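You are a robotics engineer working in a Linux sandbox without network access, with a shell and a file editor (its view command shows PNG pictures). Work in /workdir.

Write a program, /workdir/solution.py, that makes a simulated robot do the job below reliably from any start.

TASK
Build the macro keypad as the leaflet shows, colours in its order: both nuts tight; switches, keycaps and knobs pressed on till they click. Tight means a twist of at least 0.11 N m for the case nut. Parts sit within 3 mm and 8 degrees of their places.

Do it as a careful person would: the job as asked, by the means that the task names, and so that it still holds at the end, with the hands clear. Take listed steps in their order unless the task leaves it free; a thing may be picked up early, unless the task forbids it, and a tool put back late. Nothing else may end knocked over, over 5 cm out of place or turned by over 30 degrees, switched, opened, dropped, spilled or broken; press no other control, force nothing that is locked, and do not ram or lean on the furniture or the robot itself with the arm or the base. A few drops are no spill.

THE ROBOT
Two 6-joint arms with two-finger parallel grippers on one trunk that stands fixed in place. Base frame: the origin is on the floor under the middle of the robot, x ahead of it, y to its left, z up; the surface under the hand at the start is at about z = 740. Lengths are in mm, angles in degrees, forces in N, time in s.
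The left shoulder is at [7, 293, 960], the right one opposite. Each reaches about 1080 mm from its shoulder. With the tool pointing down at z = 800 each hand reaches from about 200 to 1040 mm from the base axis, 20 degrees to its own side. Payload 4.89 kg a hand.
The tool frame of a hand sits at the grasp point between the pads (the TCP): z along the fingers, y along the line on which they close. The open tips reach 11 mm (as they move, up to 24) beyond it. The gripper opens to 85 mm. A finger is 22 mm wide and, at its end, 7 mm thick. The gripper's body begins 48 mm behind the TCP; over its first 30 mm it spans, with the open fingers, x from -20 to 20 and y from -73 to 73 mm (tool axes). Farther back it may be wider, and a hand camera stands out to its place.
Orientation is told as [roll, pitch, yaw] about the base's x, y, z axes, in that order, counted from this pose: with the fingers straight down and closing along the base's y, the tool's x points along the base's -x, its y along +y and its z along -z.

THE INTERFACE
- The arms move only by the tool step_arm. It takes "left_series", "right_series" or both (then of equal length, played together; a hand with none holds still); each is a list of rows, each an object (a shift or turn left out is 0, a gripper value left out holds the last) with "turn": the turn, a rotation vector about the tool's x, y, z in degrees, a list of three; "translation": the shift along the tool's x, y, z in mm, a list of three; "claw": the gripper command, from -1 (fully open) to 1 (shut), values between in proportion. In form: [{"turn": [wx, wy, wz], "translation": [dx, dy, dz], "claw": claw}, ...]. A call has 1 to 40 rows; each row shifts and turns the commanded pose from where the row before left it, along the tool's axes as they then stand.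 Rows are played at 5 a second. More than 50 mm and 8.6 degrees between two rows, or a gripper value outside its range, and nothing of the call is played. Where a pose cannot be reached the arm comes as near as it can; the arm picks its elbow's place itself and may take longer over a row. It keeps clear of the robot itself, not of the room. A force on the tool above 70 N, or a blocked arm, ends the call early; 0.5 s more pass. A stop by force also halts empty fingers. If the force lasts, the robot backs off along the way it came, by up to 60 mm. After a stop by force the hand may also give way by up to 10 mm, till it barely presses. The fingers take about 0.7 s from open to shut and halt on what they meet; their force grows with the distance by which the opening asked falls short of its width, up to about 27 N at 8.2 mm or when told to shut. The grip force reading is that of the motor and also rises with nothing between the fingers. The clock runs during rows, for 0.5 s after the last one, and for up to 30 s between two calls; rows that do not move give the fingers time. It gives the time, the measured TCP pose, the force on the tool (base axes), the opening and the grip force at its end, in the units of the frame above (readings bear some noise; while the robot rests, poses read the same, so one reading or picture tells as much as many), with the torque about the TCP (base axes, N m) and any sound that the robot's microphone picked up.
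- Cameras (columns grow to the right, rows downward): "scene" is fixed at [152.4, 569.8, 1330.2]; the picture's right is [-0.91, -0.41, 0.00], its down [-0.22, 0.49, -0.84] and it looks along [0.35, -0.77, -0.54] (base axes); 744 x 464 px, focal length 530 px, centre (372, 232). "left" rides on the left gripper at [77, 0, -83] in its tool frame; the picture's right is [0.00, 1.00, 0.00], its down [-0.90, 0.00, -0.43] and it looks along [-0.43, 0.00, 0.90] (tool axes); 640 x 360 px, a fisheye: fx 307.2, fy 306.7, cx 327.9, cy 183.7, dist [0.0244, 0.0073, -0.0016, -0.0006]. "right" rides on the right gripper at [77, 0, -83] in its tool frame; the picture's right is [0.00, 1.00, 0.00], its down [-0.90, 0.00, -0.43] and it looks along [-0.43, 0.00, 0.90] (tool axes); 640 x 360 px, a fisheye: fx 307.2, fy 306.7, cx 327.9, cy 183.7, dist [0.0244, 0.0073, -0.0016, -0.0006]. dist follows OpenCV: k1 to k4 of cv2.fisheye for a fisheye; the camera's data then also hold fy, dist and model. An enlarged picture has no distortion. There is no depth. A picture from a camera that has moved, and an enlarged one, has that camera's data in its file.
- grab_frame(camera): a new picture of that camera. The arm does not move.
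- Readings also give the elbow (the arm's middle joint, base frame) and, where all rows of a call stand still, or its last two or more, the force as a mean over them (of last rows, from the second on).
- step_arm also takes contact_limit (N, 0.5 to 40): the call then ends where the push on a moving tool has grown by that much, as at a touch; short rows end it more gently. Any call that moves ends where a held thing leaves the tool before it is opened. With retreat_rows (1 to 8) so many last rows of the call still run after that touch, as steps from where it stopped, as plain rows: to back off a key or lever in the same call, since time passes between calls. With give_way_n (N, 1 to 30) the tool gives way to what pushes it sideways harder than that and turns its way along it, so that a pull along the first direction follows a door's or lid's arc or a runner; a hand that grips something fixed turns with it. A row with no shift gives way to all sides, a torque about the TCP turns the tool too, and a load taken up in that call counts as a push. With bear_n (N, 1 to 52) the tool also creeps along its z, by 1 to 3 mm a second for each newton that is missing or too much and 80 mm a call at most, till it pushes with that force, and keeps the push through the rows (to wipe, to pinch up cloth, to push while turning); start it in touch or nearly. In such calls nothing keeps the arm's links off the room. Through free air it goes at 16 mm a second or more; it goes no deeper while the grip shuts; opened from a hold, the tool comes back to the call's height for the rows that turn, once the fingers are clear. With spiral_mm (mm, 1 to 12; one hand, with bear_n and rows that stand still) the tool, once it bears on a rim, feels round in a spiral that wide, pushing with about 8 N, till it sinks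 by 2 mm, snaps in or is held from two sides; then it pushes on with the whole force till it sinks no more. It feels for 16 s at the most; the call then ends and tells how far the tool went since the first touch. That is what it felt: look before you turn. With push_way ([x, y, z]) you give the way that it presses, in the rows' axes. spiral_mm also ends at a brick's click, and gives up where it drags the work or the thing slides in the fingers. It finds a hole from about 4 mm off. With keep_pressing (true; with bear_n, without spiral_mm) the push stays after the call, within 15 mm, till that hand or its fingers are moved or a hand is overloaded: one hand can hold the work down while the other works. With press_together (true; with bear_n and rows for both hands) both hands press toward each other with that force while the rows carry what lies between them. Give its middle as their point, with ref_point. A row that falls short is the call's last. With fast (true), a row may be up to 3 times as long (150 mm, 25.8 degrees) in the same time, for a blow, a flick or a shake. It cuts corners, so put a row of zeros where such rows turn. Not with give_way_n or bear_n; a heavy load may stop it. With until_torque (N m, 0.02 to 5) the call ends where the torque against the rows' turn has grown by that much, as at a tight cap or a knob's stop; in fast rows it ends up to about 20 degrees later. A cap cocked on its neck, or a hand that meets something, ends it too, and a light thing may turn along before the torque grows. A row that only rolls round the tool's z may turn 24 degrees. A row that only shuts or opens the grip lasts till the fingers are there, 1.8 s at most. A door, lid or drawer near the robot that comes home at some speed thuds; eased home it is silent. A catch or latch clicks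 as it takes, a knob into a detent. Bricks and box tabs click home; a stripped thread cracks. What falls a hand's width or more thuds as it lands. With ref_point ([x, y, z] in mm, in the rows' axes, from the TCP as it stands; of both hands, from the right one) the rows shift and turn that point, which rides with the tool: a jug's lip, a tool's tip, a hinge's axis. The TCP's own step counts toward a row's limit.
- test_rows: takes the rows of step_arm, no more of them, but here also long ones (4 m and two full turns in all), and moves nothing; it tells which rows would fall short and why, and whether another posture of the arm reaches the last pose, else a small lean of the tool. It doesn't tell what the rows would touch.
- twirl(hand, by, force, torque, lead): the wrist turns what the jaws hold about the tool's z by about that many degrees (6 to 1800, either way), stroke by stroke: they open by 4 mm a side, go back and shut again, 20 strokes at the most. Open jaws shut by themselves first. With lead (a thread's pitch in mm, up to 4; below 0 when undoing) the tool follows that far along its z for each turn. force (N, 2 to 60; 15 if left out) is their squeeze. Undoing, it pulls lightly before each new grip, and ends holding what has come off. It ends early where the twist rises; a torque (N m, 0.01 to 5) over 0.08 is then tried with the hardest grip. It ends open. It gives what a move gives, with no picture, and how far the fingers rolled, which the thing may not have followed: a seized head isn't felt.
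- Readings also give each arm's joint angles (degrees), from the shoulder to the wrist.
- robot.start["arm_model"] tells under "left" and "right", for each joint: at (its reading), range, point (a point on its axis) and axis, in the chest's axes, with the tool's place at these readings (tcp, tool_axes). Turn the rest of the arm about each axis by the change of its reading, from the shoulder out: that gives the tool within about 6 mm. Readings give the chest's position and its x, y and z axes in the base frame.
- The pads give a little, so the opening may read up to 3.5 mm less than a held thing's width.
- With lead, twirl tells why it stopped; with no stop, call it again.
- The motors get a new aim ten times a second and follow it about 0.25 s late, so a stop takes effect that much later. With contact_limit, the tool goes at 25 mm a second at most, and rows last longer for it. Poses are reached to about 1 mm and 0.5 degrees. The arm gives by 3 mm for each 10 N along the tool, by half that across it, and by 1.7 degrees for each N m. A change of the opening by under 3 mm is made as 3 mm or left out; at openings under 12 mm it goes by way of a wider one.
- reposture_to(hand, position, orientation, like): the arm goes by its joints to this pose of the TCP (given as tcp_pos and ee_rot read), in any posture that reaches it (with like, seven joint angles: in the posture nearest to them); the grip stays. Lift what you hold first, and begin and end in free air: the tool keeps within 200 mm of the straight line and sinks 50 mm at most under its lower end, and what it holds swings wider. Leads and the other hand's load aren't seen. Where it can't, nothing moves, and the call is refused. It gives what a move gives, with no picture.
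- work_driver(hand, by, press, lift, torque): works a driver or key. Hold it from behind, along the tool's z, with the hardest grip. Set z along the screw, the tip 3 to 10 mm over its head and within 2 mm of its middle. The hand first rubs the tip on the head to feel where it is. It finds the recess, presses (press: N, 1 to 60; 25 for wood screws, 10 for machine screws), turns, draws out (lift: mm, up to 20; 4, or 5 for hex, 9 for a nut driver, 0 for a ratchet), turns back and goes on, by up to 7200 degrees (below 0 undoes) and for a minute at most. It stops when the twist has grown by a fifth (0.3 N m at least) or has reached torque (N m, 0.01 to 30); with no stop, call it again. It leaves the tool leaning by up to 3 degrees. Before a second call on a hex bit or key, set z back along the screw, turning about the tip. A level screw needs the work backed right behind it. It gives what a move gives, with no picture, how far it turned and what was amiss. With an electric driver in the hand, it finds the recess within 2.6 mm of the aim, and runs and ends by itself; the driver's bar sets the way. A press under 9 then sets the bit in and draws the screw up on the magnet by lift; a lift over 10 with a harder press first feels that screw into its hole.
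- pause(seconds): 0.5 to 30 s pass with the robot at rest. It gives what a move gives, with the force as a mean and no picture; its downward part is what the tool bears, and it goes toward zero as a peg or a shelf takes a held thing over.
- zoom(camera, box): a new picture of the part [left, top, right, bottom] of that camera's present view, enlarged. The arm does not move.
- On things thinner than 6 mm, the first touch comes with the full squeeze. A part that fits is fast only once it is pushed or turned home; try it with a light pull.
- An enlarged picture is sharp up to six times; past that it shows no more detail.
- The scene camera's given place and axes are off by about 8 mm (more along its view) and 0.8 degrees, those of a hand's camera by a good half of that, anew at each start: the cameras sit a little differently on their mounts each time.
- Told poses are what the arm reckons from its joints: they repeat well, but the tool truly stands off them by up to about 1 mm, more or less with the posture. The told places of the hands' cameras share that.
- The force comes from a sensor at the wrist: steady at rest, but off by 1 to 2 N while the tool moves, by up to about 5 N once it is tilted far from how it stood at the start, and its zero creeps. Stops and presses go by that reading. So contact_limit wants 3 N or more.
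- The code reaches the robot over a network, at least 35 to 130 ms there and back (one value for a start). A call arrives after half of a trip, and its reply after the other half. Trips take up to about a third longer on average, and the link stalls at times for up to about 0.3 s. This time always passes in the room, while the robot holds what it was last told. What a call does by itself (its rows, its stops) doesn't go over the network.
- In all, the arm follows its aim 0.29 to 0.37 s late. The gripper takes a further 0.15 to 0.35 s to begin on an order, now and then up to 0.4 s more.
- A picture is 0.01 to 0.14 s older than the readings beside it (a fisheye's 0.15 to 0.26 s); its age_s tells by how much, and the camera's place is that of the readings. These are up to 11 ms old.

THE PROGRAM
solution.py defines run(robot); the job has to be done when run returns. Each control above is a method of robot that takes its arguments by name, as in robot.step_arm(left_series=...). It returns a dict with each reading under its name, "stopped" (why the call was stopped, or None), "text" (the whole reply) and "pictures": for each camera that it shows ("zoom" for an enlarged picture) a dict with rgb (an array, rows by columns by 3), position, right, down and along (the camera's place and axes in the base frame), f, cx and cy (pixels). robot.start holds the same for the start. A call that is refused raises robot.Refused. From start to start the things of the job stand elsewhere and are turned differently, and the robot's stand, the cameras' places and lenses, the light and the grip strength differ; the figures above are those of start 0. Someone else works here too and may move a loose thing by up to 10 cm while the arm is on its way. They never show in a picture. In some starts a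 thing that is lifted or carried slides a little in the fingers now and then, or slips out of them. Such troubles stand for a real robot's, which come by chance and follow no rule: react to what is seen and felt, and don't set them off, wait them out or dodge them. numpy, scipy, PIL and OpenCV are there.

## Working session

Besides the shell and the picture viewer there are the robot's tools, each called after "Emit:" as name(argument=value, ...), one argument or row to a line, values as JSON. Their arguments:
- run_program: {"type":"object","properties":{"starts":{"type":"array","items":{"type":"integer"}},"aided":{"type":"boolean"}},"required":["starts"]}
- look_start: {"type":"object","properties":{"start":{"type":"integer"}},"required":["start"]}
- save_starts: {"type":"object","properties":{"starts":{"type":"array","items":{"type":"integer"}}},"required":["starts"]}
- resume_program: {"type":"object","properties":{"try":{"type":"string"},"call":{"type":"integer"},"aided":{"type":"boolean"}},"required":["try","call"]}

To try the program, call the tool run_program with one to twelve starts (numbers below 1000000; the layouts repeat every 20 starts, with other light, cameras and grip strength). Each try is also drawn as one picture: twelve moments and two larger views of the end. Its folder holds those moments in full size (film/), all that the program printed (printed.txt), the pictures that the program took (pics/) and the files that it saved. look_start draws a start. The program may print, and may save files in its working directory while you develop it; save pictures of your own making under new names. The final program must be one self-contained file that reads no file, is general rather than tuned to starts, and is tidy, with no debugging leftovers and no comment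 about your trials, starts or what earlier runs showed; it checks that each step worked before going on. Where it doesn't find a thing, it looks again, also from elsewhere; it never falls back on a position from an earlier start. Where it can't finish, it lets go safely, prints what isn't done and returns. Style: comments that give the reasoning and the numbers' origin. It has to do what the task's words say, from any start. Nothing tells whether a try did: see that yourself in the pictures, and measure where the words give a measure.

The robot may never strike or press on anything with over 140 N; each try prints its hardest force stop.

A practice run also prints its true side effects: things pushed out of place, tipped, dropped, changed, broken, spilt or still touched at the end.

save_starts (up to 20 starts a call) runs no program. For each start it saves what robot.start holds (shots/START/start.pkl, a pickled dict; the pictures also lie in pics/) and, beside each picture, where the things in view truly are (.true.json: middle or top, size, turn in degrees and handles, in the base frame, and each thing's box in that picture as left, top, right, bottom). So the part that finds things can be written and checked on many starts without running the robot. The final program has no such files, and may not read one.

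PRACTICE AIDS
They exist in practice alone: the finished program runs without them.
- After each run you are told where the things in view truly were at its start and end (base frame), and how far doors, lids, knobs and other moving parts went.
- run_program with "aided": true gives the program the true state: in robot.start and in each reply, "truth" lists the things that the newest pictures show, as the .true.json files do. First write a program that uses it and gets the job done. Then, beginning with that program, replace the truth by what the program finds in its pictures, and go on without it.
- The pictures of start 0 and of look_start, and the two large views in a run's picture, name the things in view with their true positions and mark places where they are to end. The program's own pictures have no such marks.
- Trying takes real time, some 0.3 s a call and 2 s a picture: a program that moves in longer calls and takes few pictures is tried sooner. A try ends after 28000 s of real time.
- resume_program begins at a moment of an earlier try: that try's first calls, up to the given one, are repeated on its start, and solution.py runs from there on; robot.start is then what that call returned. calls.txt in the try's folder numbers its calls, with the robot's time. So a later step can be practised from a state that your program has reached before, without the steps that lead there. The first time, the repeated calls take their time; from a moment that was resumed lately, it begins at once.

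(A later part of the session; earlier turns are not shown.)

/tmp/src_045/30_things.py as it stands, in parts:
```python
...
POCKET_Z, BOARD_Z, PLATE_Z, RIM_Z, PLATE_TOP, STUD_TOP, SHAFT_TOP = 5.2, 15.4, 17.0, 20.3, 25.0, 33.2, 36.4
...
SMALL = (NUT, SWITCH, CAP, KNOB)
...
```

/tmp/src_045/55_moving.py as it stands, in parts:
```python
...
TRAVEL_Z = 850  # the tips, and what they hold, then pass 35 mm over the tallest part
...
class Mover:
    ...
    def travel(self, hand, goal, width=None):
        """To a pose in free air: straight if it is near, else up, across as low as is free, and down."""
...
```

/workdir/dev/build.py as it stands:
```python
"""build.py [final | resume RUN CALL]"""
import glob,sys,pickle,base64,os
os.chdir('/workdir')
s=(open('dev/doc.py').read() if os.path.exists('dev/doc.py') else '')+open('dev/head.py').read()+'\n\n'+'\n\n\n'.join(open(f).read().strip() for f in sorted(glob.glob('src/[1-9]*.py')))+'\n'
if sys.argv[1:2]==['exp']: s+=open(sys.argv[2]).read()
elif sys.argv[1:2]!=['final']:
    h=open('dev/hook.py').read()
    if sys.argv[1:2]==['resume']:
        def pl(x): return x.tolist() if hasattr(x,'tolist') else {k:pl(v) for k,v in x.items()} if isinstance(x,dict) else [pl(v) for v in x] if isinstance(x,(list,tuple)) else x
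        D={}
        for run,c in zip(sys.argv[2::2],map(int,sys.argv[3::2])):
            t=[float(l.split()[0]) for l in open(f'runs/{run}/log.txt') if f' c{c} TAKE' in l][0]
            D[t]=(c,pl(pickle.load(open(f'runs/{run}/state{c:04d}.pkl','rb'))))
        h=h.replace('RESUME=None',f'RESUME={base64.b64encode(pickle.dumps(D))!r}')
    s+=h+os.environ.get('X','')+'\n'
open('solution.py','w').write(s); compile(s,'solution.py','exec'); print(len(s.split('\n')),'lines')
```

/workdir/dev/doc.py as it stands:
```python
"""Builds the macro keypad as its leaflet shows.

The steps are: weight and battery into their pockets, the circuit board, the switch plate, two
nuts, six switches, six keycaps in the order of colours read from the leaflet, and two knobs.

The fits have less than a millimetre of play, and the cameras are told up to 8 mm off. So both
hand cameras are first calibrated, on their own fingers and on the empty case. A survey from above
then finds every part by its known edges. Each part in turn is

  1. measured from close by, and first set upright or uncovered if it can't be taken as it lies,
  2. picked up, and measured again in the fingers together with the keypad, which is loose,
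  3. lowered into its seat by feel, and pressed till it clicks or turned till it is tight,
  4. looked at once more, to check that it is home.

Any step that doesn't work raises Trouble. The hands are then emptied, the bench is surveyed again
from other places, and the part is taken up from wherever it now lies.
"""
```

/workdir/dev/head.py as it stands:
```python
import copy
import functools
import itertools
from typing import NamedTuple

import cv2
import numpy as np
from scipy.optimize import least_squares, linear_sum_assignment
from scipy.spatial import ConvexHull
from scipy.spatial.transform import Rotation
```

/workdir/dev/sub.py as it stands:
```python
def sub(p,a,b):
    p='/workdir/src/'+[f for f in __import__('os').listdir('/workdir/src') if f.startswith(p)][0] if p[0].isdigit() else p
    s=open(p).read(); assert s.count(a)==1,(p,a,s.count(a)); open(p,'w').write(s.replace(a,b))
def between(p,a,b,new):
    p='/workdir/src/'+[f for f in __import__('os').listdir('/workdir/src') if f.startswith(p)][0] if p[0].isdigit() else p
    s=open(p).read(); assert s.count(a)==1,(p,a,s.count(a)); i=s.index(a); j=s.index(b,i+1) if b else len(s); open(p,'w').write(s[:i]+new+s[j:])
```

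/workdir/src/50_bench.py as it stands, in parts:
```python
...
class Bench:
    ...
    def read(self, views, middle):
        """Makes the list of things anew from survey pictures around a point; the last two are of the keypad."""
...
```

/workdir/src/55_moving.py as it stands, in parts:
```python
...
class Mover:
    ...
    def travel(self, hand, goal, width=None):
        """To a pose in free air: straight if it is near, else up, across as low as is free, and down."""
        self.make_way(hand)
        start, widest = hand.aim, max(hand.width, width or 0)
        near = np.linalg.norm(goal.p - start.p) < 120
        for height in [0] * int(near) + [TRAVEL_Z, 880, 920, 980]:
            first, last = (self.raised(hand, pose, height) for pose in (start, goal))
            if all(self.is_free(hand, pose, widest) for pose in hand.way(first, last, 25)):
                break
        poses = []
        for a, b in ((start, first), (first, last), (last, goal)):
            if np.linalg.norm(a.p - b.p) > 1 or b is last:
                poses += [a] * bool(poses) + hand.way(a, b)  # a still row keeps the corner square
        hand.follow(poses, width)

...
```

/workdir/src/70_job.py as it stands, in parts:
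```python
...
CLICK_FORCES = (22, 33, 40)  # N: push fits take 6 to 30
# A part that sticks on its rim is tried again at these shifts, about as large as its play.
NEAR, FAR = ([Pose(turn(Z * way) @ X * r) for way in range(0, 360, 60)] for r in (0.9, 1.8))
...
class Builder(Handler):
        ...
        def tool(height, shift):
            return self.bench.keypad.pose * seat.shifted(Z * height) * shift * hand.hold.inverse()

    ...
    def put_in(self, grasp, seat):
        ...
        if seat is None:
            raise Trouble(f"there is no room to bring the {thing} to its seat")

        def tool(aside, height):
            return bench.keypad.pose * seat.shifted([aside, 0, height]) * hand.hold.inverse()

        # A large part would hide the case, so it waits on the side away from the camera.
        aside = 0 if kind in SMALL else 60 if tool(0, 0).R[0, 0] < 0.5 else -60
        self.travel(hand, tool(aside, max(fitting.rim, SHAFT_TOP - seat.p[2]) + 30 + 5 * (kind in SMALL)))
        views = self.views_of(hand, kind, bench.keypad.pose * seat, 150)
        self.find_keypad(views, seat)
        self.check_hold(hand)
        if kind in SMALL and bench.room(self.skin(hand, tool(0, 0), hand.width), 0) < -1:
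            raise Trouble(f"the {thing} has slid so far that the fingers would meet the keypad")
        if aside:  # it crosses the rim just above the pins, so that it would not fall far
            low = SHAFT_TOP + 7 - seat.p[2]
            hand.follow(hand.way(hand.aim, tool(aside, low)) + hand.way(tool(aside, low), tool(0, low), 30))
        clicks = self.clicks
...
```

View /workdir/runs/047_start117/film.png

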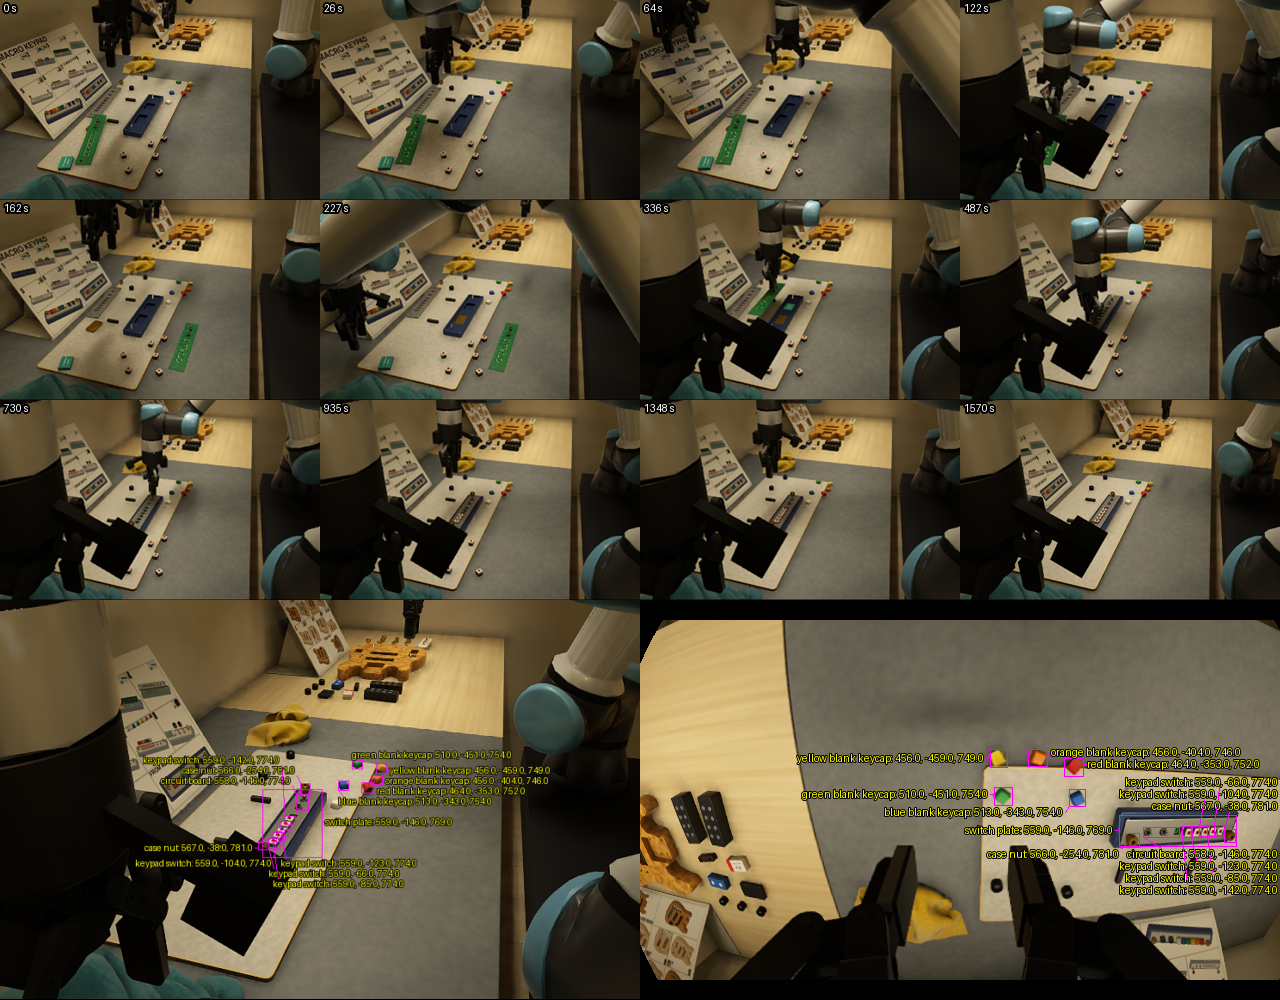

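```bash
cd /workdir; for r in 047_start103 046_start76 045_start76 035_start63 031_start35; do echo $r; grep "fit switch\|closed to\|switch left" runs/$r/log.txt | cut -c1-110; done; grep -n "def tip_depth" -B2 -A22 src/40_hand.py
```

```text
047_start103
   789 c277    fit switch [714.3 117.7 748.2] y51.1 t0.0 s1.66 d [-0.74  0.07  0.  ] 3.3s
   821 c296    fit switch [680.2 117.8 748.2] y80.4 t0.0 s1.70 d [-0.71  0.05  0.  ] 3.2s
   830 c299 TROUBLE the fingers closed to 4 mm at the switch
   889 c328    fit switch [584.3 123.5 740.2] y51.2 t0.0 s1.62 d [-0.98 -0.52 -0.  ] 3.3s
   925 c347    fit switch [680.3 116.5 748.2] y80.2 t0.0 s1.57 d [-0.94 -0.77  0.  ] 3.5s
   964 c367    fit switch [625.8 244.6 748.2] y64.2 t0.0 s1.49 d [-0.66 -0.68 -0.  ] 4.1s
   964 c367   pick switch left [628.  243.5 782.5] y-25.8 t0.0 w 14 gap 4 risk 3.9
   996 c386    fit switch [625.4 175.8 748.2] y61.4 t0.0 s1.68 d [-0.71 -0.49  0.  ] 3.1s
   996 c386   pick switch left [627.6 174.6 782.5] y-28.6 t0.0 w 14 gap 4 risk 3.8
  1028 c405    fit switch [711.7 267.5 748.2] y39.7 t0.0 s1.80 d [-1.34 -0.43  0.  ] 5.2s
  1028 c405   pick switch left [713.6 269.1 782.5] y39.7 t0.0 w 14 gap 4 risk 4.0
046_start76
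   884 c306    fit switch [638.6 -54.  748.2] y37.9 t0.0 s1.73 d [ 0.02 -0.21  0.  ] 2.5s
   917 c325    fit switch [515.5 -13.7 740.2] y28.4 t0.0 s1.70 d [-0.53 -0.67 -0.  ] 2.9s
   926 c328 TROUBLE the fingers closed to 4 mm at the switch
   987 c357    fit switch [547.3 -64.7 740.2] y51.2 t0.0 s1.77 d [-0.4  -0.46 -0.  ] 2.4s
045_start76
  1320 c530    fit switch [638.8 -54.2 748.2] y37.9 t0.0 s1.68 d [ 0.76  0.12 -0.  ] 2.8s
  1353 c549    fit switch [515.7 -14.  740.2] y28.3 t0.0 s1.68 d [ 0.18  0.14 -0.  ] 2.7s
  1388 c568    fit switch [547.1 -64.6 740.2] y51.1 t0.0 s1.60 d [-0.06  0.35  0.  ] 2.8s
  1423 c587    fit switch [629.7 108.8 748.2] y48.9 t0.0 s1.51 d [ 0.2  -0.32 -0.  ] 2.5s
  1438 c593 TROUBLE the switch left the fingers
  1496 c620    fit switch [477.4  22.  740.2] y7.9 t0.0 s1.66 d [-0.87 -0.51  0.  ] 2.8s
  1505 c623 TROUBLE the fingers closed to 4 mm at the switch
  1566 c652    fit switch [588.9 186.7 740.2] y14.2 t0.0 s1.66 d [-0.44 -0.16 -0.  ] 2.8s
  1566 c652   pick switch left [591.3 187.4 774.5] y14.2 t0.0 w 14 gap 4 risk 3.9
  1600 c671    fit switch [478.8  22.6 740.2] y6.8 t0.0 s1.77 d [-0.41  0.08 -0.  ] 2.7s
  1600 c671   pick switch left [479.1  20.1 774.5] y-83.2 t0.0 w 14 gap 4 risk 4.0
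  1637 c690    fit switch [ 569.8 -126.1  746.9] y-5.7 t80.0 s1.50 d [-0.11  0.22  0.06] 2.9s
  1637 c690   pick switch left [ 587.  -127.5  767.5] y174.7 t7.0 w 15.6 gap 4 risk 3.6
  1669 c703    fit switch [552.8 -88.4 740.2] y60.6 t0.0 s1.72 d [-0.15  0.17 -0.  ] 2.5s
  1669 c703   pick switch left [555.  -89.7 774.5] y-29.4 t0.0 w 14 gap 4 risk 3.8
035_start63
   821 c277    fit switch [715.5 117.3 748.2] y51.2 t0.0 s1.63 d [-0.42  0.04  0.  ] 2.9s
   853 c296    fit switch [681.2 117.1 748.2] y80.3 t0.0 s1.60 d [-0.64 -0.83  0.  ] 3.0s
   885 c315    fit switch [585.4 123.7 740.2] y51.4 t0.0 s1.63 d [-0.45 -0.86  0.  ] 2.9s
   924 c335    fit switch [624.9 244.8 748.2] y64.2 t0.0 s1.66 d [-0.75 -0.12 -0.  ] 3.0s
   924 c335   pick switch left [627.1 243.7 782.5] y-25.8 t0.0 w 14 gap 4 risk 3.9
   957 c354    fit switch [624.6 176.  748.2] y61.8 t0.0 s1.53 d [-1.05 -0.28  0.  ] 3.8s
   957 c354   pick switch left [626.8 174.8 782.5] y-28.2 t0.0 w 14 gap 4 risk 3.8
   965 c357 TROUBLE the fingers closed to 4 mm at the switch
  1030 c387    fit switch [711.5 267.6 748.2] y-50.1 t0.0 s1.54 d [-0.78 -0.7  -0.  ] 3.7s
  1030 c387   pick switch left [713.1 265.7 782.5] y-50.1 t0.0 w 14 gap 4 risk 4.0
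  1039 c390 TROUBLE the fingers closed to 3 mm at the switch
  1098 c419    fit switch [714.  269.5 748.2] y39.9 t0.0 s1.78 d [-0.7  -0.76 -0.  ] 3.3s
  1098 c419   pick switch left [715.9 271.1 782.5] y39.9 t0.0 w 14 gap 4 risk 4.0
  1135 c440    fit switch [625.9 175.6 748.2] y61.6 t0.0 s1.76 d [-0.58 -0.71 -0.  ] 2.7s
  1135 c440   pick switch left [627.1 177.8 782.5] y61.6 t0.0 w 14 gap 4 risk 4.1
031_start35
  1147 c439    fit switch [503.3 116.2 748.2] y57.4 t0.0 s1.70 d [0.06 0.15 0.  ] 3.5s
  1162 c445 TROUBLE the switch left the fingers
  1218 c472    fit switch [399.2  88.1 740.2] y0.6 t0.0 s1.66 d [-0.46 -0.17 -0.  ] 3.2s
  1293 c508    fit switch [558.   87.6 771. ] y-0.3 t30.8 s1.67 d [-0.91  2.19  3.55] 22.0s
  1293 c508   pick switch left [558.2  72.2 801.7] y-90.3 t30.8 w 14 gap 4 risk 6.4
  1324 c511 TROUBLE the fingers closed to 4 mm at the switch
  1392 c542    fit switch [558.   87.6 770.6] y-90.3 t30.9 s1.65 d [ 0.59  1.99 -2.85] 17.3s
  1436 c555    fit switch [495.4  78.5 748.2] y0.2 t0.0 s1.71 d [0.52 0.99 0.  ] 2.7s
  1450 c561 TROUBLE the switch left the fingers
  1505 c588    fit switch [527.2 161.4 748.2] y7.2 t0.0 s1.77 d [ 0.02  0.11 -0.  ] 4.8s
  1505 c588   pick switch left [527.2 161.4 782.5] y7.2 t0.0 w 14 gap 4 risk 3.9
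  1540 c608    fit switch [428.6 171.6 740.2] y-1.3 t0.0 s1.72 d [-0.46 -0.01 -0.  ] 4.1s
  1540 c608   pick switch left [431.1 171.6 774.5] y-1.3 t0.0 w 14 gap 4 risk 3.8
  1627 c647    fit switch [557.5  62.4 770.5] y178.6 t32.8 s1.65 d [-0.88  3.16 -3.11] 9.7s
  1627 c647   pick switch left [557.7  67.3 802. ] y-91.5 t0.1 w 15.6 gap 4 risk 3.2
  1670 c660    fit switch [495.   47.6 748.2] y-0.5 t0.0 s1.80 d [ 0.31 -0.35 -0.  ] 2.8s
  1670 c660   pick switch left [497.5  47.6 782.5] y-0.5 t0.0 w 14 gap 4 risk 3.9
  1703 c679    fit switch [561.9 156.5 748.2] y65.7 t0.0 s1.67 d [-0.77  0.2   0.  ] 3.5s
  1703 c679   pick switch left [562.9 158.8 782.5] y65.7 t0.0 w 14 gap 4 risk 4.1
  1779 c715    fit switch [561.4  49.1 773.2] y-2.6 t0.0 s1.74 d [-0.56  0.35 -0.  ] 9.1s
  1818 c728    fit switch [629.2  48.6 748.2] y30.2 t0.0 s1.73 d [ 0.4  0.5 -0. ] 3.0s
  1855 c748    fit switch [457.6 282.8 740.2] y0.4 t0.0 s1.70 d [-0.66 -0.04  0.  ] 2.8s
  1855 c748   pick switch left [460.1 282.8 774.5] y0.4 t0.0 w 14 gap 4 risk 3.8
  1930 c784    fit switch [564.   26.8 773.2] y7.4 t0.0 s1.62 d [-1.21  0.07 -0.  ] 14.2s
  1968 c797    fit switch [629.1  32.7 748.2] y29.7 t0.0 s1.77 d [-0.14 -0.26 -0.  ] 6.4s
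  2006 c817    fit switch [484.3 249.4 748.2] y73.1 t0.0 s1.72 d [-0.38  0.16 -0.  ] 2.6s
  2006 c817   pick switch left [486.7 248.7 782.5] y-16.9 t0.0 w 14 gap 4 risk 3.8
  2048 c836    fit switch [518.4  93.2 748.2] y0.3 t0.0 s1.81 d [-0.75  0.44  0.  ] 2.7s
  2048 c836   pick switch left [515.9  93.2 782.5] y0.3 t0.0 w 14 gap 2 risk 14.9
  2113 c867    fit switch [518.7  93.3 748.2] y0.5 t0.0 s1.68 d [0.08 0.14 0.  ] 2.7s
13-
14-
15:def tip_depth(width):
16-    """How far the tips reach beyond the TCP: they swing on links of 57.5 mm."""
17-    return np.sqrt(57.49 ** 2 - (width / 2 - 5.7) ** 2) - 33
18-
19-
20-@functools.lru_cache(None)
21-def fingers(width):
22-    """The fingers' shape in the tool frame, at an opening in whole mm."""
23-    tip, solids = tip_depth(width), []
24-    for side in (1, -1):
25-        def y(*beyond):
26-            return side * (width / 2 + np.array(beyond))
27-        pad = box((-11, 11), y(0, 6.5), (tip, tip - 37))
28-        holder = [box((-7.5, 7.5), y(6.5, 11), [tip - 6.5]), box((-7.5, 7.5), y(6.5, 13), (tip - 12, tip - 40))]
29-        links = [box((-14, 14), y(0, 13), [tip - 37]), box((-14, 14), y(0, 30), (tip - 47, tip - 55)),
30-                 box((-20, 20), (side * 10, side * 73), (-62, -72))]
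31-        solids += [[pad], holder, links]
32-    return Shape(solids)
33-
34-
35-@functools.lru_cache(None)
36-def gripper(width):
37-    """The fingers with all that is behind them."""
```

```bash
cd /workdir; grep -l "keypad isn't where" runs/*/log.txt | head; rm -rf /tmp/src_047; cp -r src /tmp/src_047; cat > /tmp/e2.py <<'E'
exec(open('dev/sub.py').read())
sub('55','''        near = np.linalg.norm(goal.p - start.p) < 120
        for height in [0] * int(near) + [TRAVEL_Z, 880, 920, 980]:
''','''        heights = [TRAVEL_Z, 880, 920, 980]
        if hand.thing and goal.p[2] < TRAVEL_Z:  # the lower a load is carried, the less far it would bounce
            heights.insert(0, goal.p[2])
        if np.linalg.norm(goal.p - start.p) < 120:
            heights.insert(0, 0)
        for height in heights:
''')
sub('70','''        self.travel(hand, tool(aside, max(fitting.rim, SHAFT_TOP - seat.p[2]) + 30 + 5 * (kind in SMALL)))
''','''        self.travel(hand, tool(aside, WAIT_Z - seat.p[2]))
''')
sub('70','''# A part that sticks on its rim''','''WAIT_Z = SHAFT_TOP + 24  # over the case: the least height of a held part at which the camera sees its seat under it
# A part that sticks on its rim''')
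E
python /tmp/e2.py; python dev/build.py; awk 'length>120' src/*.py
```

```text
runs/026_start16/log.txt
runs/035_start54/log.txt
2320 lines
```

Emit:
run_program(
  starts=[137,100,101,102,104,106,107],
)

```text
start 137: the program ran to its end; ended at 1276 s after 488 calls; force stops 0; side effects: none; picture: runs/048_start137/film.png
truly, at the start (base frame, mm): brass weight middle [695.0, -30.0, 753.0], turned 83.0 degrees; battery pack middle [682.0, 153.0, 753.0], turned -70.0 degrees; circuit board middle [669.0, 27.0, 766.0], turned -74.0 degrees; switch plate middle [740.0, -200.0, 752.0], turned -87.0 degrees; case nut middle [747.0, -367.0, 756.0], turned -45.0 degrees; case nut middle [740.0, -476.0, 756.0], turned -11.0 degrees; keypad switch middle [430.0, 109.0, 749.0], turned -38.0 degrees; keypad switch middle [486.0, 8.0, 757.0], turned 2.0 degrees; keypad switch middle [458.0, 49.0, 749.0], turned -5.0 degrees; keypad switch middle [544.0, 79.0, 757.0], turned -53.0 degrees; keypad switch middle [457.0, -38.0, 749.0], turned -15.0 degrees; keypad switch middle [507.0, 132.0, 757.0], turned 0.0 degrees; red blank keycap middle [464.0, -354.0, 753.0], turned -50.0 degrees; orange blank keycap middle [456.0, -404.0, 746.0], turned 161.0 degrees; yellow blank keycap middle [457.0, -458.0, 750.0], turned -63.0 degrees; green blank keycap middle [509.0, -451.0, 754.0], turned 53.0 degrees
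truly, at the end (base frame, mm): battery pack middle [558.0, -190.0, 758.0], turned -90.0 degrees; circuit board middle [558.0, -145.0, 774.0], turned -90.0 degrees; switch plate middle [558.0, -145.0, 769.0], turned -90.0 degrees; case nut middle [565.0, -254.0, 781.0], turned -56.0 degrees; case nut middle [566.0, -38.0, 781.0], turned 7.0 degrees; keypad switch middle [430.0, 109.0, 749.0], turned -38.0 degrees; keypad switch middle [486.0, 8.0, 757.0], turned 2.0 degrees; keypad switch middle [458.0, 49.0, 749.0], turned -5.0 degrees; keypad switch middle [544.0, 79.0, 757.0], turned -53.0 degrees; keypad switch middle [457.0, -38.0, 749.0], turned -15.0 degrees; keypad switch middle [507.0, 132.0, 757.0], turned 0.0 degrees; red blank keycap middle [464.0, -353.0, 752.0], turned -48.0 degrees; orange blank keycap middle [456.0, -404.0, 746.0], turned 161.0 degrees; yellow blank keycap middle [456.0, -459.0, 750.0], turned -63.0 degrees; green blank keycap middle [509.0, -451.0, 754.0], turned 53.0 degrees; blue blank keycap middle [512.0, -343.0, 754.0], turned 30.0 degrees
nut, attempt 1: the nut has come off its stud
nut, attempt 2: there is no room to turn the nut
nut, attempt 3: there is no room to turn the nut
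nut, attempt 4: there is no room to turn the nut
nut, attempt 5: there is no room to turn the nut
nut, attempt 6: there is no room to turn the nut
nut, attempt 7: there is no room to turn the nut
nut, attempt 8: there is no room to turn the nut
nut, attempt 9: there is no room to turn the nut
nut, attempt 10: there is no room to turn the nut
Stopped because there is no room to turn the nut. Not built in: nut, switch, switch, switch, switch, switch, switch, red cap, orange cap, yellow cap, green cap, blue cap, white cap, knob, knob.
built 5 sim 1275.6

start 100: the program ran to its end; ended at 1521 s after 685 calls; force stops 0; side effects: none; picture: runs/048_start100/film.png
truly, at the start (base frame, mm): brass weight middle [665.0, 50.0, 753.0], turned -179.0 degrees; battery pack middle [626.0, 184.0, 753.0], turned 60.0 degrees; circuit board middle [643.0, -76.0, 769.0], turned 83.0 degrees; switch plate middle [715.0, -122.0, 752.0], turned -83.0 degrees; case nut middle [668.0, -278.0, 756.0], turned 48.0 degrees; case nut middle [663.0, -326.0, 756.0], turned 76.0 degrees; keypad switch middle [360.0, -16.0, 749.0], turned 30.0 degrees; keypad switch middle [536.0, 211.0, 757.0], turned -81.0 degrees; keypad switch middle [362.0, 59.0, 749.0], turned 17.0 degrees; keypad switch middle [453.0, 93.0, 749.0], turned -82.0 degrees; keypad switch middle [483.0, 226.0, 757.0], turned 97.0 degrees; keypad switch middle [498.0, 47.0, 757.0], turned -9.0 degrees; red blank keycap middle [580.0, -354.0, 754.0], turned 129.0 degrees; orange blank keycap middle [512.0, -398.0, 754.0], turned -159.0 degrees; yellow blank keycap middle [456.0, -268.0, 750.0], turned -127.0 degrees; green blank keycap middle [471.0, -212.0, 754.0], turned -137.0 degrees
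truly, at the end (base frame, mm): brass weight middle [559.0, -51.0, 758.0], turned -90.0 degrees; battery pack middle [559.0, -141.0, 758.0], turned -90.0 degrees; circuit board middle [560.0, -95.0, 774.0], turned -90.0 degrees; switch plate middle [559.0, -95.0, 769.0], turned -91.0 degrees; case nut middle [568.0, 12.0, 781.0], turned 69.0 degrees; case nut middle [567.0, -204.0, 781.0], turned 79.0 degrees; keypad switch middle [559.0, -110.0, 774.0], turned 0.0 degrees; keypad switch middle [559.0, -91.0, 774.0], turned 180.0 degrees; keypad switch middle [559.0, -72.0, 774.0], turned -91.0 degrees; keypad switch middle [560.0, -53.0, 774.0], turned 179.0 degrees; keypad switch middle [560.0, -34.0, 774.0], turned 0.0 degrees; keypad switch middle [560.0, -15.0, 774.0], turned 89.0 degrees; red blank keycap middle [560.0, -15.0, 786.0], turned -90.0 degrees; orange blank keycap middle [560.0, -34.0, 786.0], turned 89.0 degrees; yellow blank keycap middle [560.0, -53.0, 786.0], turned 179.0 degrees; green blank keycap middle [559.0, -72.0, 786.0], turned 89.0 degrees
board, attempt 1: the board left the fingers
nut, attempt 1: the nut left the fingers
switch, attempt 1: the fingers closed to 0 mm at the switch
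switch, attempt 1: the switch left the fingers
built 20 sim 1520.7

start 101: the program ran to its end; ended at 1414 s after 601 calls; force stops 0; side effects: none; picture: runs/048_start101/film.png
truly, at the start (base frame, mm): brass weight middle [646.0, 117.0, 753.0], turned -55.0 degrees; battery pack middle [697.0, 309.0, 753.0], turned -45.0 degrees; circuit board middle [676.0, 210.0, 769.0], turned 96.0 degrees; switch plate middle [729.0, 3.0, 752.0], turned -90.0 degrees; case nut middle [647.0, -15.0, 756.0], turned 172.0 degrees; case nut middle [744.0, -232.0, 756.0], turned 95.0 degrees; keypad switch middle [582.0, 231.0, 757.0], turned -11.0 degrees; keypad switch middle [577.0, 276.0, 757.0], turned -101.0 degrees; keypad switch middle [481.0, 235.0, 757.0], turned -109.0 degrees; keypad switch middle [547.0, 189.0, 757.0], turned 119.0 degrees; keypad switch middle [421.0, 228.0, 749.0], turned -112.0 degrees; keypad switch middle [493.0, 288.0, 757.0], turned 14.0 degrees; red blank keycap middle [531.0, -191.0, 754.0], turned 148.0 degrees; orange blank keycap middle [509.0, -241.0, 754.0], turned 89.0 degrees; yellow blank keycap middle [557.0, -149.0, 754.0], turned -72.0 degrees; green blank keycap middle [462.0, -133.0, 751.0], turned -58.0 degrees
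truly, at the end (base frame, mm): brass weight middle [558.0, 49.0, 758.0], turned -90.0 degrees; battery pack middle [558.0, -41.0, 758.0], turned -90.0 degrees; circuit board middle [559.0, 4.0, 774.0], turned -90.0 degrees; switch plate middle [558.0, 4.0, 769.0], turned -90.0 degrees; case nut middle [567.0, 112.0, 781.0], turned 159.0 degrees; case nut middle [566.0, -104.0, 781.0], turned 55.0 degrees; keypad switch middle [558.0, 46.0, 774.0], turned -90.0 degrees; keypad switch middle [558.0, 8.0, 774.0], turned 180.0 degrees; keypad switch middle [558.0, 27.0, 774.0], turned 180.0 degrees; keypad switch middle [559.0, 65.0, 774.0], turned 0.0 degrees; keypad switch middle [558.0, -11.0, 774.0], turned 179.0 degrees; keypad switch middle [559.0, 84.0, 774.0], turned -90.0 degrees; red blank keycap middle [559.0, 84.0, 786.0], turned 180.0 degrees; orange blank keycap middle [559.0, 65.0, 786.0], turned 0.0 degrees; yellow blank keycap middle [558.0, 46.0, 786.0], turned -90.0 degrees; green blank keycap middle [558.0, 27.0, 786.0], turned 179.0 degrees
red cap, attempt 1: the red cap left the fingers
blue cap, attempt 1: the blue cap isn't where it was
built 20 sim 1413.5

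start 102: the program ran to its end; ended at 1441 s after 623 calls; force stops 0; side effects: none; picture: runs/048_start102/film.png
truly, at the start (base frame, mm): brass weight middle [655.0, 101.0, 753.0], turned 74.0 degrees; battery pack middle [678.0, 197.0, 753.0], turned 86.0 degrees; circuit board middle [631.0, -110.0, 769.0], turned -88.0 degrees; switch plate middle [729.0, -97.0, 752.0], turned -90.0 degrees; case nut middle [634.0, -270.0, 756.0], turned 33.0 degrees; case nut middle [826.0, -380.0, 748.0], turned 176.0 degrees; keypad switch middle [383.0, -9.0, 749.0], turned 138.0 degrees; keypad switch middle [552.0, 222.0, 757.0], turned -93.0 degrees; keypad switch middle [475.0, 118.0, 757.0], turned 109.0 degrees; keypad switch middle [510.0, 89.0, 757.0], turned 100.0 degrees; keypad switch middle [428.0, 68.0, 749.0], turned -120.0 degrees; keypad switch middle [379.0, 155.0, 749.0], turned 135.0 degrees; red blank keycap middle [477.0, -179.0, 754.0], turned 79.0 degrees; orange blank keycap middle [482.0, -265.0, 754.0], turned -55.0 degrees; yellow blank keycap middle [495.0, -223.0, 754.0], turned -58.0 degrees; green blank keycap middle [461.0, -383.0, 750.0], turned 91.0 degrees
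truly, at the end (base frame, mm): brass weight middle [559.0, -52.0, 758.0], turned 90.0 degrees; battery pack middle [559.0, -142.0, 758.0], turned -91.0 degrees; circuit board middle [559.0, -97.0, 774.0], turned -90.0 degrees; switch plate middle [559.0, -98.0, 769.0], turned -90.0 degrees; case nut middle [567.0, 11.0, 781.0], turned 6.0 degrees; case nut middle [567.0, -205.0, 781.0], turned -150.0 degrees; keypad switch middle [560.0, -55.0, 774.0], turned 0.0 degrees; keypad switch middle [560.0, -94.0, 774.0], turned 180.0 degrees; keypad switch middle [560.0, -36.0, 774.0], turned 0.0 degrees; keypad switch middle [560.0, -17.0, 774.0], turned -180.0 degrees; keypad switch middle [560.0, -75.0, 774.0], turned 90.0 degrees; keypad switch middle [559.0, -113.0, 774.0], turned 90.0 degrees; red blank keycap middle [560.0, -17.0, 786.0], turned 0.0 degrees; orange blank keycap middle [560.0, -36.0, 786.0], turned 180.0 degrees; yellow blank keycap middle [560.0, -55.0, 786.0], turned 180.0 degrees; green blank keycap middle [560.0, -75.0, 786.0], turned 0.0 degrees
switch, attempt 1: the fingers closed to 0 mm at the switch
blue cap, attempt 1: the blue cap left the fingers
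built 20 sim 1440.8

start 104: the program ran to its end; ended at 1347 s after 582 calls; force stops 0; side effects: none; picture: runs/048_start104/film.png
truly, at the start (base frame, mm): brass weight middle [655.0, 229.0, 753.0], turned 68.0 degrees; battery pack middle [782.0, 349.0, 753.0], turned 61.0 degrees; circuit board middle [753.0, 71.0, 766.0], turned -82.0 degrees; switch plate middle [779.0, 53.0, 752.0], turned -90.0 degrees; case nut middle [691.0, -8.0, 756.0], turned 24.0 degrees; case nut middle [770.0, -303.0, 749.0], turned -4.0 degrees; keypad switch middle [616.0, 285.0, 757.0], turned -122.0 degrees; keypad switch middle [496.0, 199.0, 748.0], turned -4.0 degrees; keypad switch middle [384.0, 154.0, 749.0], turned -134.0 degrees; keypad switch middle [470.0, 217.0, 749.0], turned -142.0 degrees; keypad switch middle [524.0, 221.0, 757.0], turned 18.0 degrees; keypad switch middle [581.0, 331.0, 757.0], turned 165.0 degrees; red blank keycap middle [441.0, -221.0, 746.0], turned -23.0 degrees; orange blank keycap middle [614.0, -101.0, 754.0], turned 176.0 degrees; yellow blank keycap middle [602.0, -203.0, 754.0], turned 148.0 degrees; green blank keycap middle [510.0, -148.0, 750.0], turned 11.0 degrees
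truly, at the end (base frame, mm): brass weight middle [609.0, 98.0, 758.0], turned 89.0 degrees; battery pack middle [610.0, 8.0, 758.0], turned -90.0 degrees; circuit board middle [610.0, 54.0, 774.0], turned -90.0 degrees; switch plate middle [610.0, 53.0, 769.0], turned -90.0 degrees; case nut middle [618.0, 161.0, 781.0], turned 10.0 degrees; case nut middle [617.0, -55.0, 781.0], turned -129.0 degrees; keypad switch middle [610.0, 76.0, 774.0], turned 180.0 degrees; keypad switch middle [610.0, 38.0, 774.0], turned 180.0 degrees; keypad switch middle [610.0, 134.0, 774.0], turned -91.0 degrees; keypad switch middle [610.0, 57.0, 774.0], turned 180.0 degrees; keypad switch middle [610.0, 95.0, 774.0], turned -90.0 degrees; keypad switch middle [610.0, 114.0, 774.0], turned 90.0 degrees; red blank keycap middle [610.0, 134.0, 786.0], turned -1.0 degrees; orange blank keycap middle [610.0, 114.0, 786.0], turned 0.0 degrees; yellow blank keycap middle [610.0, 95.0, 786.0], turned 89.0 degrees; green blank keycap middle [610.0, 76.0, 786.0], turned -90.0 degrees
battery, attempt 1: the fingers closed to 0 mm at the battery
built 20 sim 1346.8

start 106: the program ran to its end; ended at 1417 s after 585 calls; force stops 0; side effects: none; picture: runs/048_start106/film.png
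truly, at the start (base frame, mm): brass weight middle [648.0, -28.0, 753.0], turned 155.0 degrees; battery pack middle [678.0, 187.0, 753.0], turned -175.0 degrees; circuit board middle [666.0, 114.0, 769.0], turned -107.0 degrees; switch plate middle [729.0, -47.0, 752.0], turned -90.0 degrees; case nut middle [715.0, -269.0, 756.0], turned 116.0 degrees; case nut middle [769.0, -302.0, 748.0], turned -18.0 degrees; keypad switch middle [557.0, 110.0, 757.0], turned -149.0 degrees; keypad switch middle [448.0, 255.0, 749.0], turned 154.0 degrees; keypad switch middle [547.0, 262.0, 757.0], turned 128.0 degrees; keypad switch middle [386.0, 36.0, 749.0], turned -68.0 degrees; keypad switch middle [490.0, 205.0, 757.0], turned -93.0 degrees; keypad switch middle [578.0, 243.0, 757.0], turned -92.0 degrees; red blank keycap middle [334.0, -170.0, 746.0], turned -5.0 degrees; orange blank keycap middle [397.0, -296.0, 746.0], turned 79.0 degrees; yellow blank keycap middle [570.0, -297.0, 754.0], turned -105.0 degrees; green blank keycap middle [457.0, -242.0, 750.0], turned -50.0 degrees
truly, at the end (base frame, mm): brass weight middle [558.0, 0.0, 758.0], turned 90.0 degrees; battery pack middle [558.0, -90.0, 758.0], turned -89.0 degrees; circuit board middle [558.0, -45.0, 774.0], turned -90.0 degrees; switch plate middle [558.0, -45.0, 769.0], turned -90.0 degrees; case nut middle [566.0, 63.0, 781.0], turned 38.0 degrees; case nut middle [566.0, -153.0, 781.0], turned -14.0 degrees; keypad switch middle [558.0, 16.0, 774.0], turned 90.0 degrees; keypad switch middle [558.0, -3.0, 774.0], turned 90.0 degrees; keypad switch middle [558.0, -60.0, 774.0], turned 0.0 degrees; keypad switch middle [558.0, 36.0, 774.0], turned 0.0 degrees; keypad switch middle [558.0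, -22.0, 774.0], turned 180.0 degrees; keypad switch middle [558.0, -41.0, 774.0], turned 180.0 degrees; red blank keycap middle [558.0, 36.0, 786.0], turned -90.0 degrees; orange blank keycap middle [558.0, 16.0, 786.0], turned 0.0 degrees; yellow blank keycap middle [558.0, -3.0, 786.0], turned 180.0 degrees; green blank keycap middle [558.0, -22.0, 786.0], turned -90.0 degrees
nut, attempt 1: the fingers closed to 0 mm at the nut
built 20 sim 1417.2

start 107: the program ran to its end; ended at 1317 s after 580 calls; force stops 0; side effects: none; picture: runs/048_start107/film.png
truly, at the start (base frame, mm): brass weight middle [769.0, 61.0, 753.0], turned 109.0 degrees; battery pack middle [692.0, 350.0, 753.0], turned -25.0 degrees; circuit board middle [798.0, 85.0, 768.0], turned -92.0 degrees; switch plate middle [829.0, 53.0, 752.0], turned -90.0 degrees; case nut middle [723.0, -170.0, 756.0], turned 178.0 degrees; case nut middle [926.0, -207.0, 748.0], turned 152.0 degrees; keypad switch middle [529.0, 178.0, 749.0], turned 143.0 degrees; keypad switch middle [604.0, 373.0, 757.0], turned 106.0 degrees; keypad switch middle [666.0, 207.0, 757.0], turned -48.0 degrees; keypad switch middle [551.0, 219.0, 748.0], turned -92.0 degrees; keypad switch middle [578.0, 175.0, 757.0], turned -46.0 degrees; keypad switch middle [446.0, 278.0, 749.0], turned -32.0 degrees; red blank keycap middle [663.0, -221.0, 754.0], turned 20.0 degrees; orange blank keycap middle [578.0, -36.0, 754.0], turned -112.0 degrees; yellow blank keycap middle [671.0, -257.0, 754.0], turned -17.0 degrees; green blank keycap middle [592.0, -132.0, 754.0], turned -40.0 degrees
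truly, at the end (base frame, mm): brass weight middle [658.0, 99.0, 758.0], turned 90.0 degrees; battery pack middle [659.0, 9.0, 758.0], turned -90.0 degrees; circuit board middle [658.0, 54.0, 774.0], turned -90.0 degrees; switch plate middle [659.0, 54.0, 769.0], turned -90.0 degrees; case nut middle [667.0, 162.0, 781.0], turned 173.0 degrees; case nut middle [666.0, -54.0, 781.0], turned 98.0 degrees; keypad switch middle [659.0, 77.0, 774.0], turned 90.0 degrees; keypad switch middle [659.0, 96.0, 774.0], turned 0.0 degrees; keypad switch middle [659.0, 58.0, 774.0], turned -90.0 degrees; keypad switch middle [659.0, 39.0, 774.0], turned -180.0 degrees; keypad switch middle [659.0, 115.0, 774.0], turned -90.0 degrees; keypad switch middle [659.0, 134.0, 774.0], turned -90.0 degrees; red blank keycap middle [659.0, 134.0, 786.0], turned 0.0 degrees; orange blank keycap middle [659.0, 115.0, 786.0], turned -180.0 degrees; yellow blank keycap middle [659.0, 96.0, 786.0], turned -90.0 degrees; green blank keycap middle [659.0, 77.0, 786.0], turned -91.0 degrees
switch, attempt 1: the switch isn't where it was
built 20 sim 1316.6
```

```bash
cd /workdir; awk '/TAKE nut/{f=1} f' runs/048_start137/log.txt | cut -c1-200 | head -70; grep -h "twirl" runs/0[34]*/log.txt | awk '{$1="";$2="";$NF=""; print}' | sort | uniq -c
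```

```text
   347 c201 TAKE nut
   357 c206    fit nut [ 739.1 -475.6  748.2] y3.5 t0.0 s1.59 d [-0.32 -0.64 -0.  ] 2.8s
   357 c206   pick nut right [ 739.1 -475.6  780.6] y-11.5 t0.0 w 17.8 gap 4 risk 3.0
   363 c208    feel left 0.5 F [0.6 1.2 0.2] off [-0.25 -0.13] 
   366 c210    picked w 17.2
   370 c212    keypad q0.83 d [-0.62 -0.53] [ 557.2 -146.5  748.2] y-0.1 t0.0
   370 c213    check_hold nut q0.87 d [ 0.04 -0.05  0.  ] rot [ 0.09 -0.11 -0.  ]
   370 c213    check_hold nut q0.88 d [-0.25 -0.05  0.38] rot [ 0.1   0.04 -0.02]
   370 c213    room nut 3.0
   373 c214    feel left -1.1 F [0.1 1.5 0.3] off [-0.44 -0.23]  at [  7.38 107.97  36.1 ] r 30
   374 c215    feel left 1.6 F [0.3 1.  1. ] off [-0.41  0.14] stop at [  7.89 107.59  31.1 ] r 30
   438 c216    ! twirl None 1060.0
   500 c217    ! twirl None 900.0
   535 c218    ! twirl the twist at the wrist rose to the torque asked for 201.0
   536 c220    keypad q0.87 d [-0.07  0.89] [ 557.4 -145.6  748.2] y0.1 t0.0
   536 c220    seat_error nut q0.63 d [ 0.08 -0.37 -1.59] rot [1.16 0.84 0.05]
   538 c222    keypad q0.71 d [-0.11 -0.09] [ 557.3 -145.7  748.2] y0.1 t0.0
   538 c222 TAKE nut
   543 c226    fit nut [ 746.1 -366.6  748.2] y-0.2 t0.0 s1.62 d [-0.48 -0.32 -0.  ] 0.8s
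   543 c226   pick nut right [ 746.1 -366.6  780.6] y-15.2 t0.0 w 17.8 gap 4 risk 3.0
   549 c228    feel left 0.5 F [0.4 2.1 0.6] off [0.19 0.17] 
   552 c230    picked w 17.6
   554 c232    keypad q0.74 d [-0.11  0.01] [ 557.3 -145.6  748.2] y0.1 t0.0
   554 c233    check_hold nut q0.86 d [-0.02  0.01  0.  ] rot [0.08 0.06 0.02]
   554 c233    check_hold nut q0.86 d [-0.46 -0.02  0.61] rot [0.1  0.24 0.  ]
   554 c233    room nut 3.0
   557 c234    feel left 0.1 F [0.3 1.6 0.3] off [ 0.52 -0.01]  at [   8.69 -107.99   37.3 ] r 0
   558 c235    feel left 1.6 F [-1.7  0.4  3.5] off [-0.38  0.48]  at [   7.67 -108.43   31.1 ] r 0
   623 c236    ! twirl None 1050.0
   685 c237    ! twirl None 900.0
   721 c238    ! twirl the grip shut on nothing 227.0
   721 c238 TROUBLE the nut has come off its stud
   746 c262 survey [ 557.3 -144.8  748.2] y-0.3 t0.0 {'nut': 1, 'kno': 2, 'blu': 1, 'swi': 6, 'ora': 1, 'whi': 1, 'gre': 1, 'red': 1, 'yel': 1}
   746 c262 TAKE nut
   780 c266    fit nut [ 564.2 -253.5  773.2] y5.6 t0.0 s1.76 d [-0.5  -0.37  0.  ] 1.9s
   780 c266 FINISH OFF nut
   780 c266 TROUBLE there is no room to turn the nut
   803 c289 survey [ 557.4 -144.1  748.2] y-0.3 t0.0 {'nut': 1, 'kno': 2, 'blu': 1, 'ora': 1, 'gre': 1, 'swi': 6, 'red': 1, 'yel': 1, 'whi': 1}
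   803 c289 TAKE nut
   842 c294    fit nut [ 564.4 -253.6  773.2] y6.4 t0.0 s1.78 d [-0.72 -0.98  0.  ] 6.3s
   842 c294 FINISH OFF nut
   842 c294 TROUBLE there is no room to turn the nut
   868 c317 survey [ 557.4 -144.6  748.2] y-0.2 t0.0 {'nut': 1, 'kno': 2, 'blu': 1, 'ora': 1, 'swi': 6, 'gre': 1, 'red': 1, 'whi': 1, 'yel': 1}
   868 c317 TAKE nut
   902 c321    fit nut [ 564.3 -253.5  773.2] y1.5 t0.0 s1.67 d [-0.73 -0.18 -0.  ] 2.2s
   902 c321 FINISH OFF nut
   902 c321 TROUBLE there is no room to turn the nut
   926 c344 survey [ 557.2 -144.5  748.2] y-0.2 t0.0 {'nut': 1, 'kno': 2, 'blu': 1, 'gre': 1, 'swi': 6, 'ora': 1, 'whi': 1, 'red': 1, 'yel': 1}
   926 c344 TAKE nut
   965 c349    fit nut [ 564.3 -253.7  773.2] y6.9 t0.0 s1.64 d [-0.54 -0.8  -0.  ] 2.3s
   965 c349 FINISH OFF nut
   965 c349 TROUBLE there is no room to turn the nut
   990 c372 survey [ 557.1 -144.9  748.2] y-0.2 t0.0 {'nut': 1, 'kno': 2, 'blu': 1, 'swi': 6, 'ora': 1, 'gre': 1, 'whi': 1, 'red': 1, 'yel': 1}
   990 c372 TAKE nut
  1025 c376    fit nut [ 564.2 -253.5  773.2] y3.5 t0.0 s1.64 d [-0.68 -0.3  -0.  ] 2.2s
  1025 c376 FINISH OFF nut
  1025 c376 TROUBLE there is no room to turn the nut
  1049 c399 survey [ 557.4 -144.4  748.2] y-0.2 t0.0 {'nut': 1, 'kno': 2, 'blu': 1, 'gre': 1, 'swi': 6, 'ora': 1, 'red': 1, 'yel': 1, 'whi': 1}
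  1049 c399 TAKE nut
  1088 c404    fit nut [ 564.3 -253.6  773.2] y1.3 t0.0 s1.62 d [-0.87 -0.71  0.  ] 1.8s
  1088 c404 FINISH OFF nut
  1088 c404 TROUBLE there is no room to turn the nut
  1113 c427 survey [ 557.2 -144.8  748.2] y-0.4 t0.0 {'nut': 1, 'kno': 2, 'blu': 1, 'swi': 6, 'ora': 1, 'gre': 1, 'red': 1, 'whi': 1, 'yel': 1}
  1113 c427 TAKE nut
  1147 c431    fit nut [ 564.5 -253.4  773.2] y3.5 t0.0 s1.55 d [-0.23  0.14  0.  ] 2.0s
  1147 c431 FINISH OFF nut
  1147 c431 TROUBLE there is no room to turn the nut
  1171 c454 survey [ 557.5 -144.4  748.2] y-0.3 t0.0 {'nut': 1, 'kno': 2, 'blu': 1, 'swi': 6, 'gre': 1, 'ora': 1, 'whi': 1, 'red': 1, 'yel': 1}
  1171 c454 TAKE nut
  1210 c459    fit nut [ 564.3 -253.5  773.2] y3.4 t0.0 s1.76 d [-0.82 -0.47  0.  ] 2.1s
    248   ! twirl None 
      2   ! twirl the grip shut on nothing 
      4   ! twirl the jaws are shut, and hold nothing 
    123   ! twirl the twist at the wrist rose to the torque asked for 
```

```bash
cd /workdir; grep "shut on nothing\|hold nothing" runs/0*/log.txt | cut -c1-150; cat dev/build.py; grep -n "plan_seat" src/*.py
```

```text
runs/035_start71/log.txt:   338 c173    ! twirl the grip shut on nothing 150.0
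runs/035_start71/log.txt:   340 c174    ! twirl the jaws are shut, and hold nothing 0.0
runs/035_start71/log.txt:   342 c175    ! twirl the jaws are shut, and hold nothing 0.0
runs/035_start71/log.txt:   345 c176    ! twirl the jaws are shut, and hold nothing 0.0
runs/035_start71/log.txt:   347 c177    ! twirl the jaws are shut, and hold nothing 0.0
runs/048_start137/log.txt:   721 c238    ! twirl the grip shut on nothing 227.0
"""build.py [final | resume RUN CALL]"""
import glob,sys,pickle,base64,os
os.chdir('/workdir')
s=(open('dev/doc.py').read() if os.path.exists('dev/doc.py') else '')+open('dev/head.py').read()+'\n\n'+'\n\n\n'.join(open(f).read().strip() for f in sorted(glob.glob('src/[1-9]*.py')))+'\n'
if sys.argv[1:2]==['exp']: s+=open(sys.argv[2]).read()
elif sys.argv[1:2]!=['final']:
    h=open('dev/hook.py').read()
    if sys.argv[1:2]==['resume']:
        def pl(x): return x.tolist() if hasattr(x,'tolist') else {k:pl(v) for k,v in x.items()} if isinstance(x,dict) else [pl(v) for v in x] if isinstance(x,(list,tuple)) else x
        D={}
        for run,c in zip(sys.argv[2::2],map(int,sys.argv[3::2])):
            t=[float(l.split()[0]) for l in open(f'runs/{run}/log.txt') if f' c{c} TAKE' in l][0]
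            D[t]=(c,pl(pickle.load(open(f'runs/{run}/state{c:04d}.pkl','rb'))))
        h=h.replace('RESUME=None',f'RESUME={base64.b64encode(pickle.dumps(D))!r}')
    s+=h+os.environ.get('X','')+'\n'
open('solution.py','w').write(s); compile(s,'solution.py','exec'); print(len(s.split('\n')),'lines')
src/60_handling.py:130:    def plan_seat(self, kind, grasp, seat):
src/60_handling.py:145:            cost += self.plan_seat(thing.kind, Grasp(hand, tool, width), seat)[1]
src/70_job.py:190:        seat = self.plan_seat(kind, grasp, seat)[0]
```

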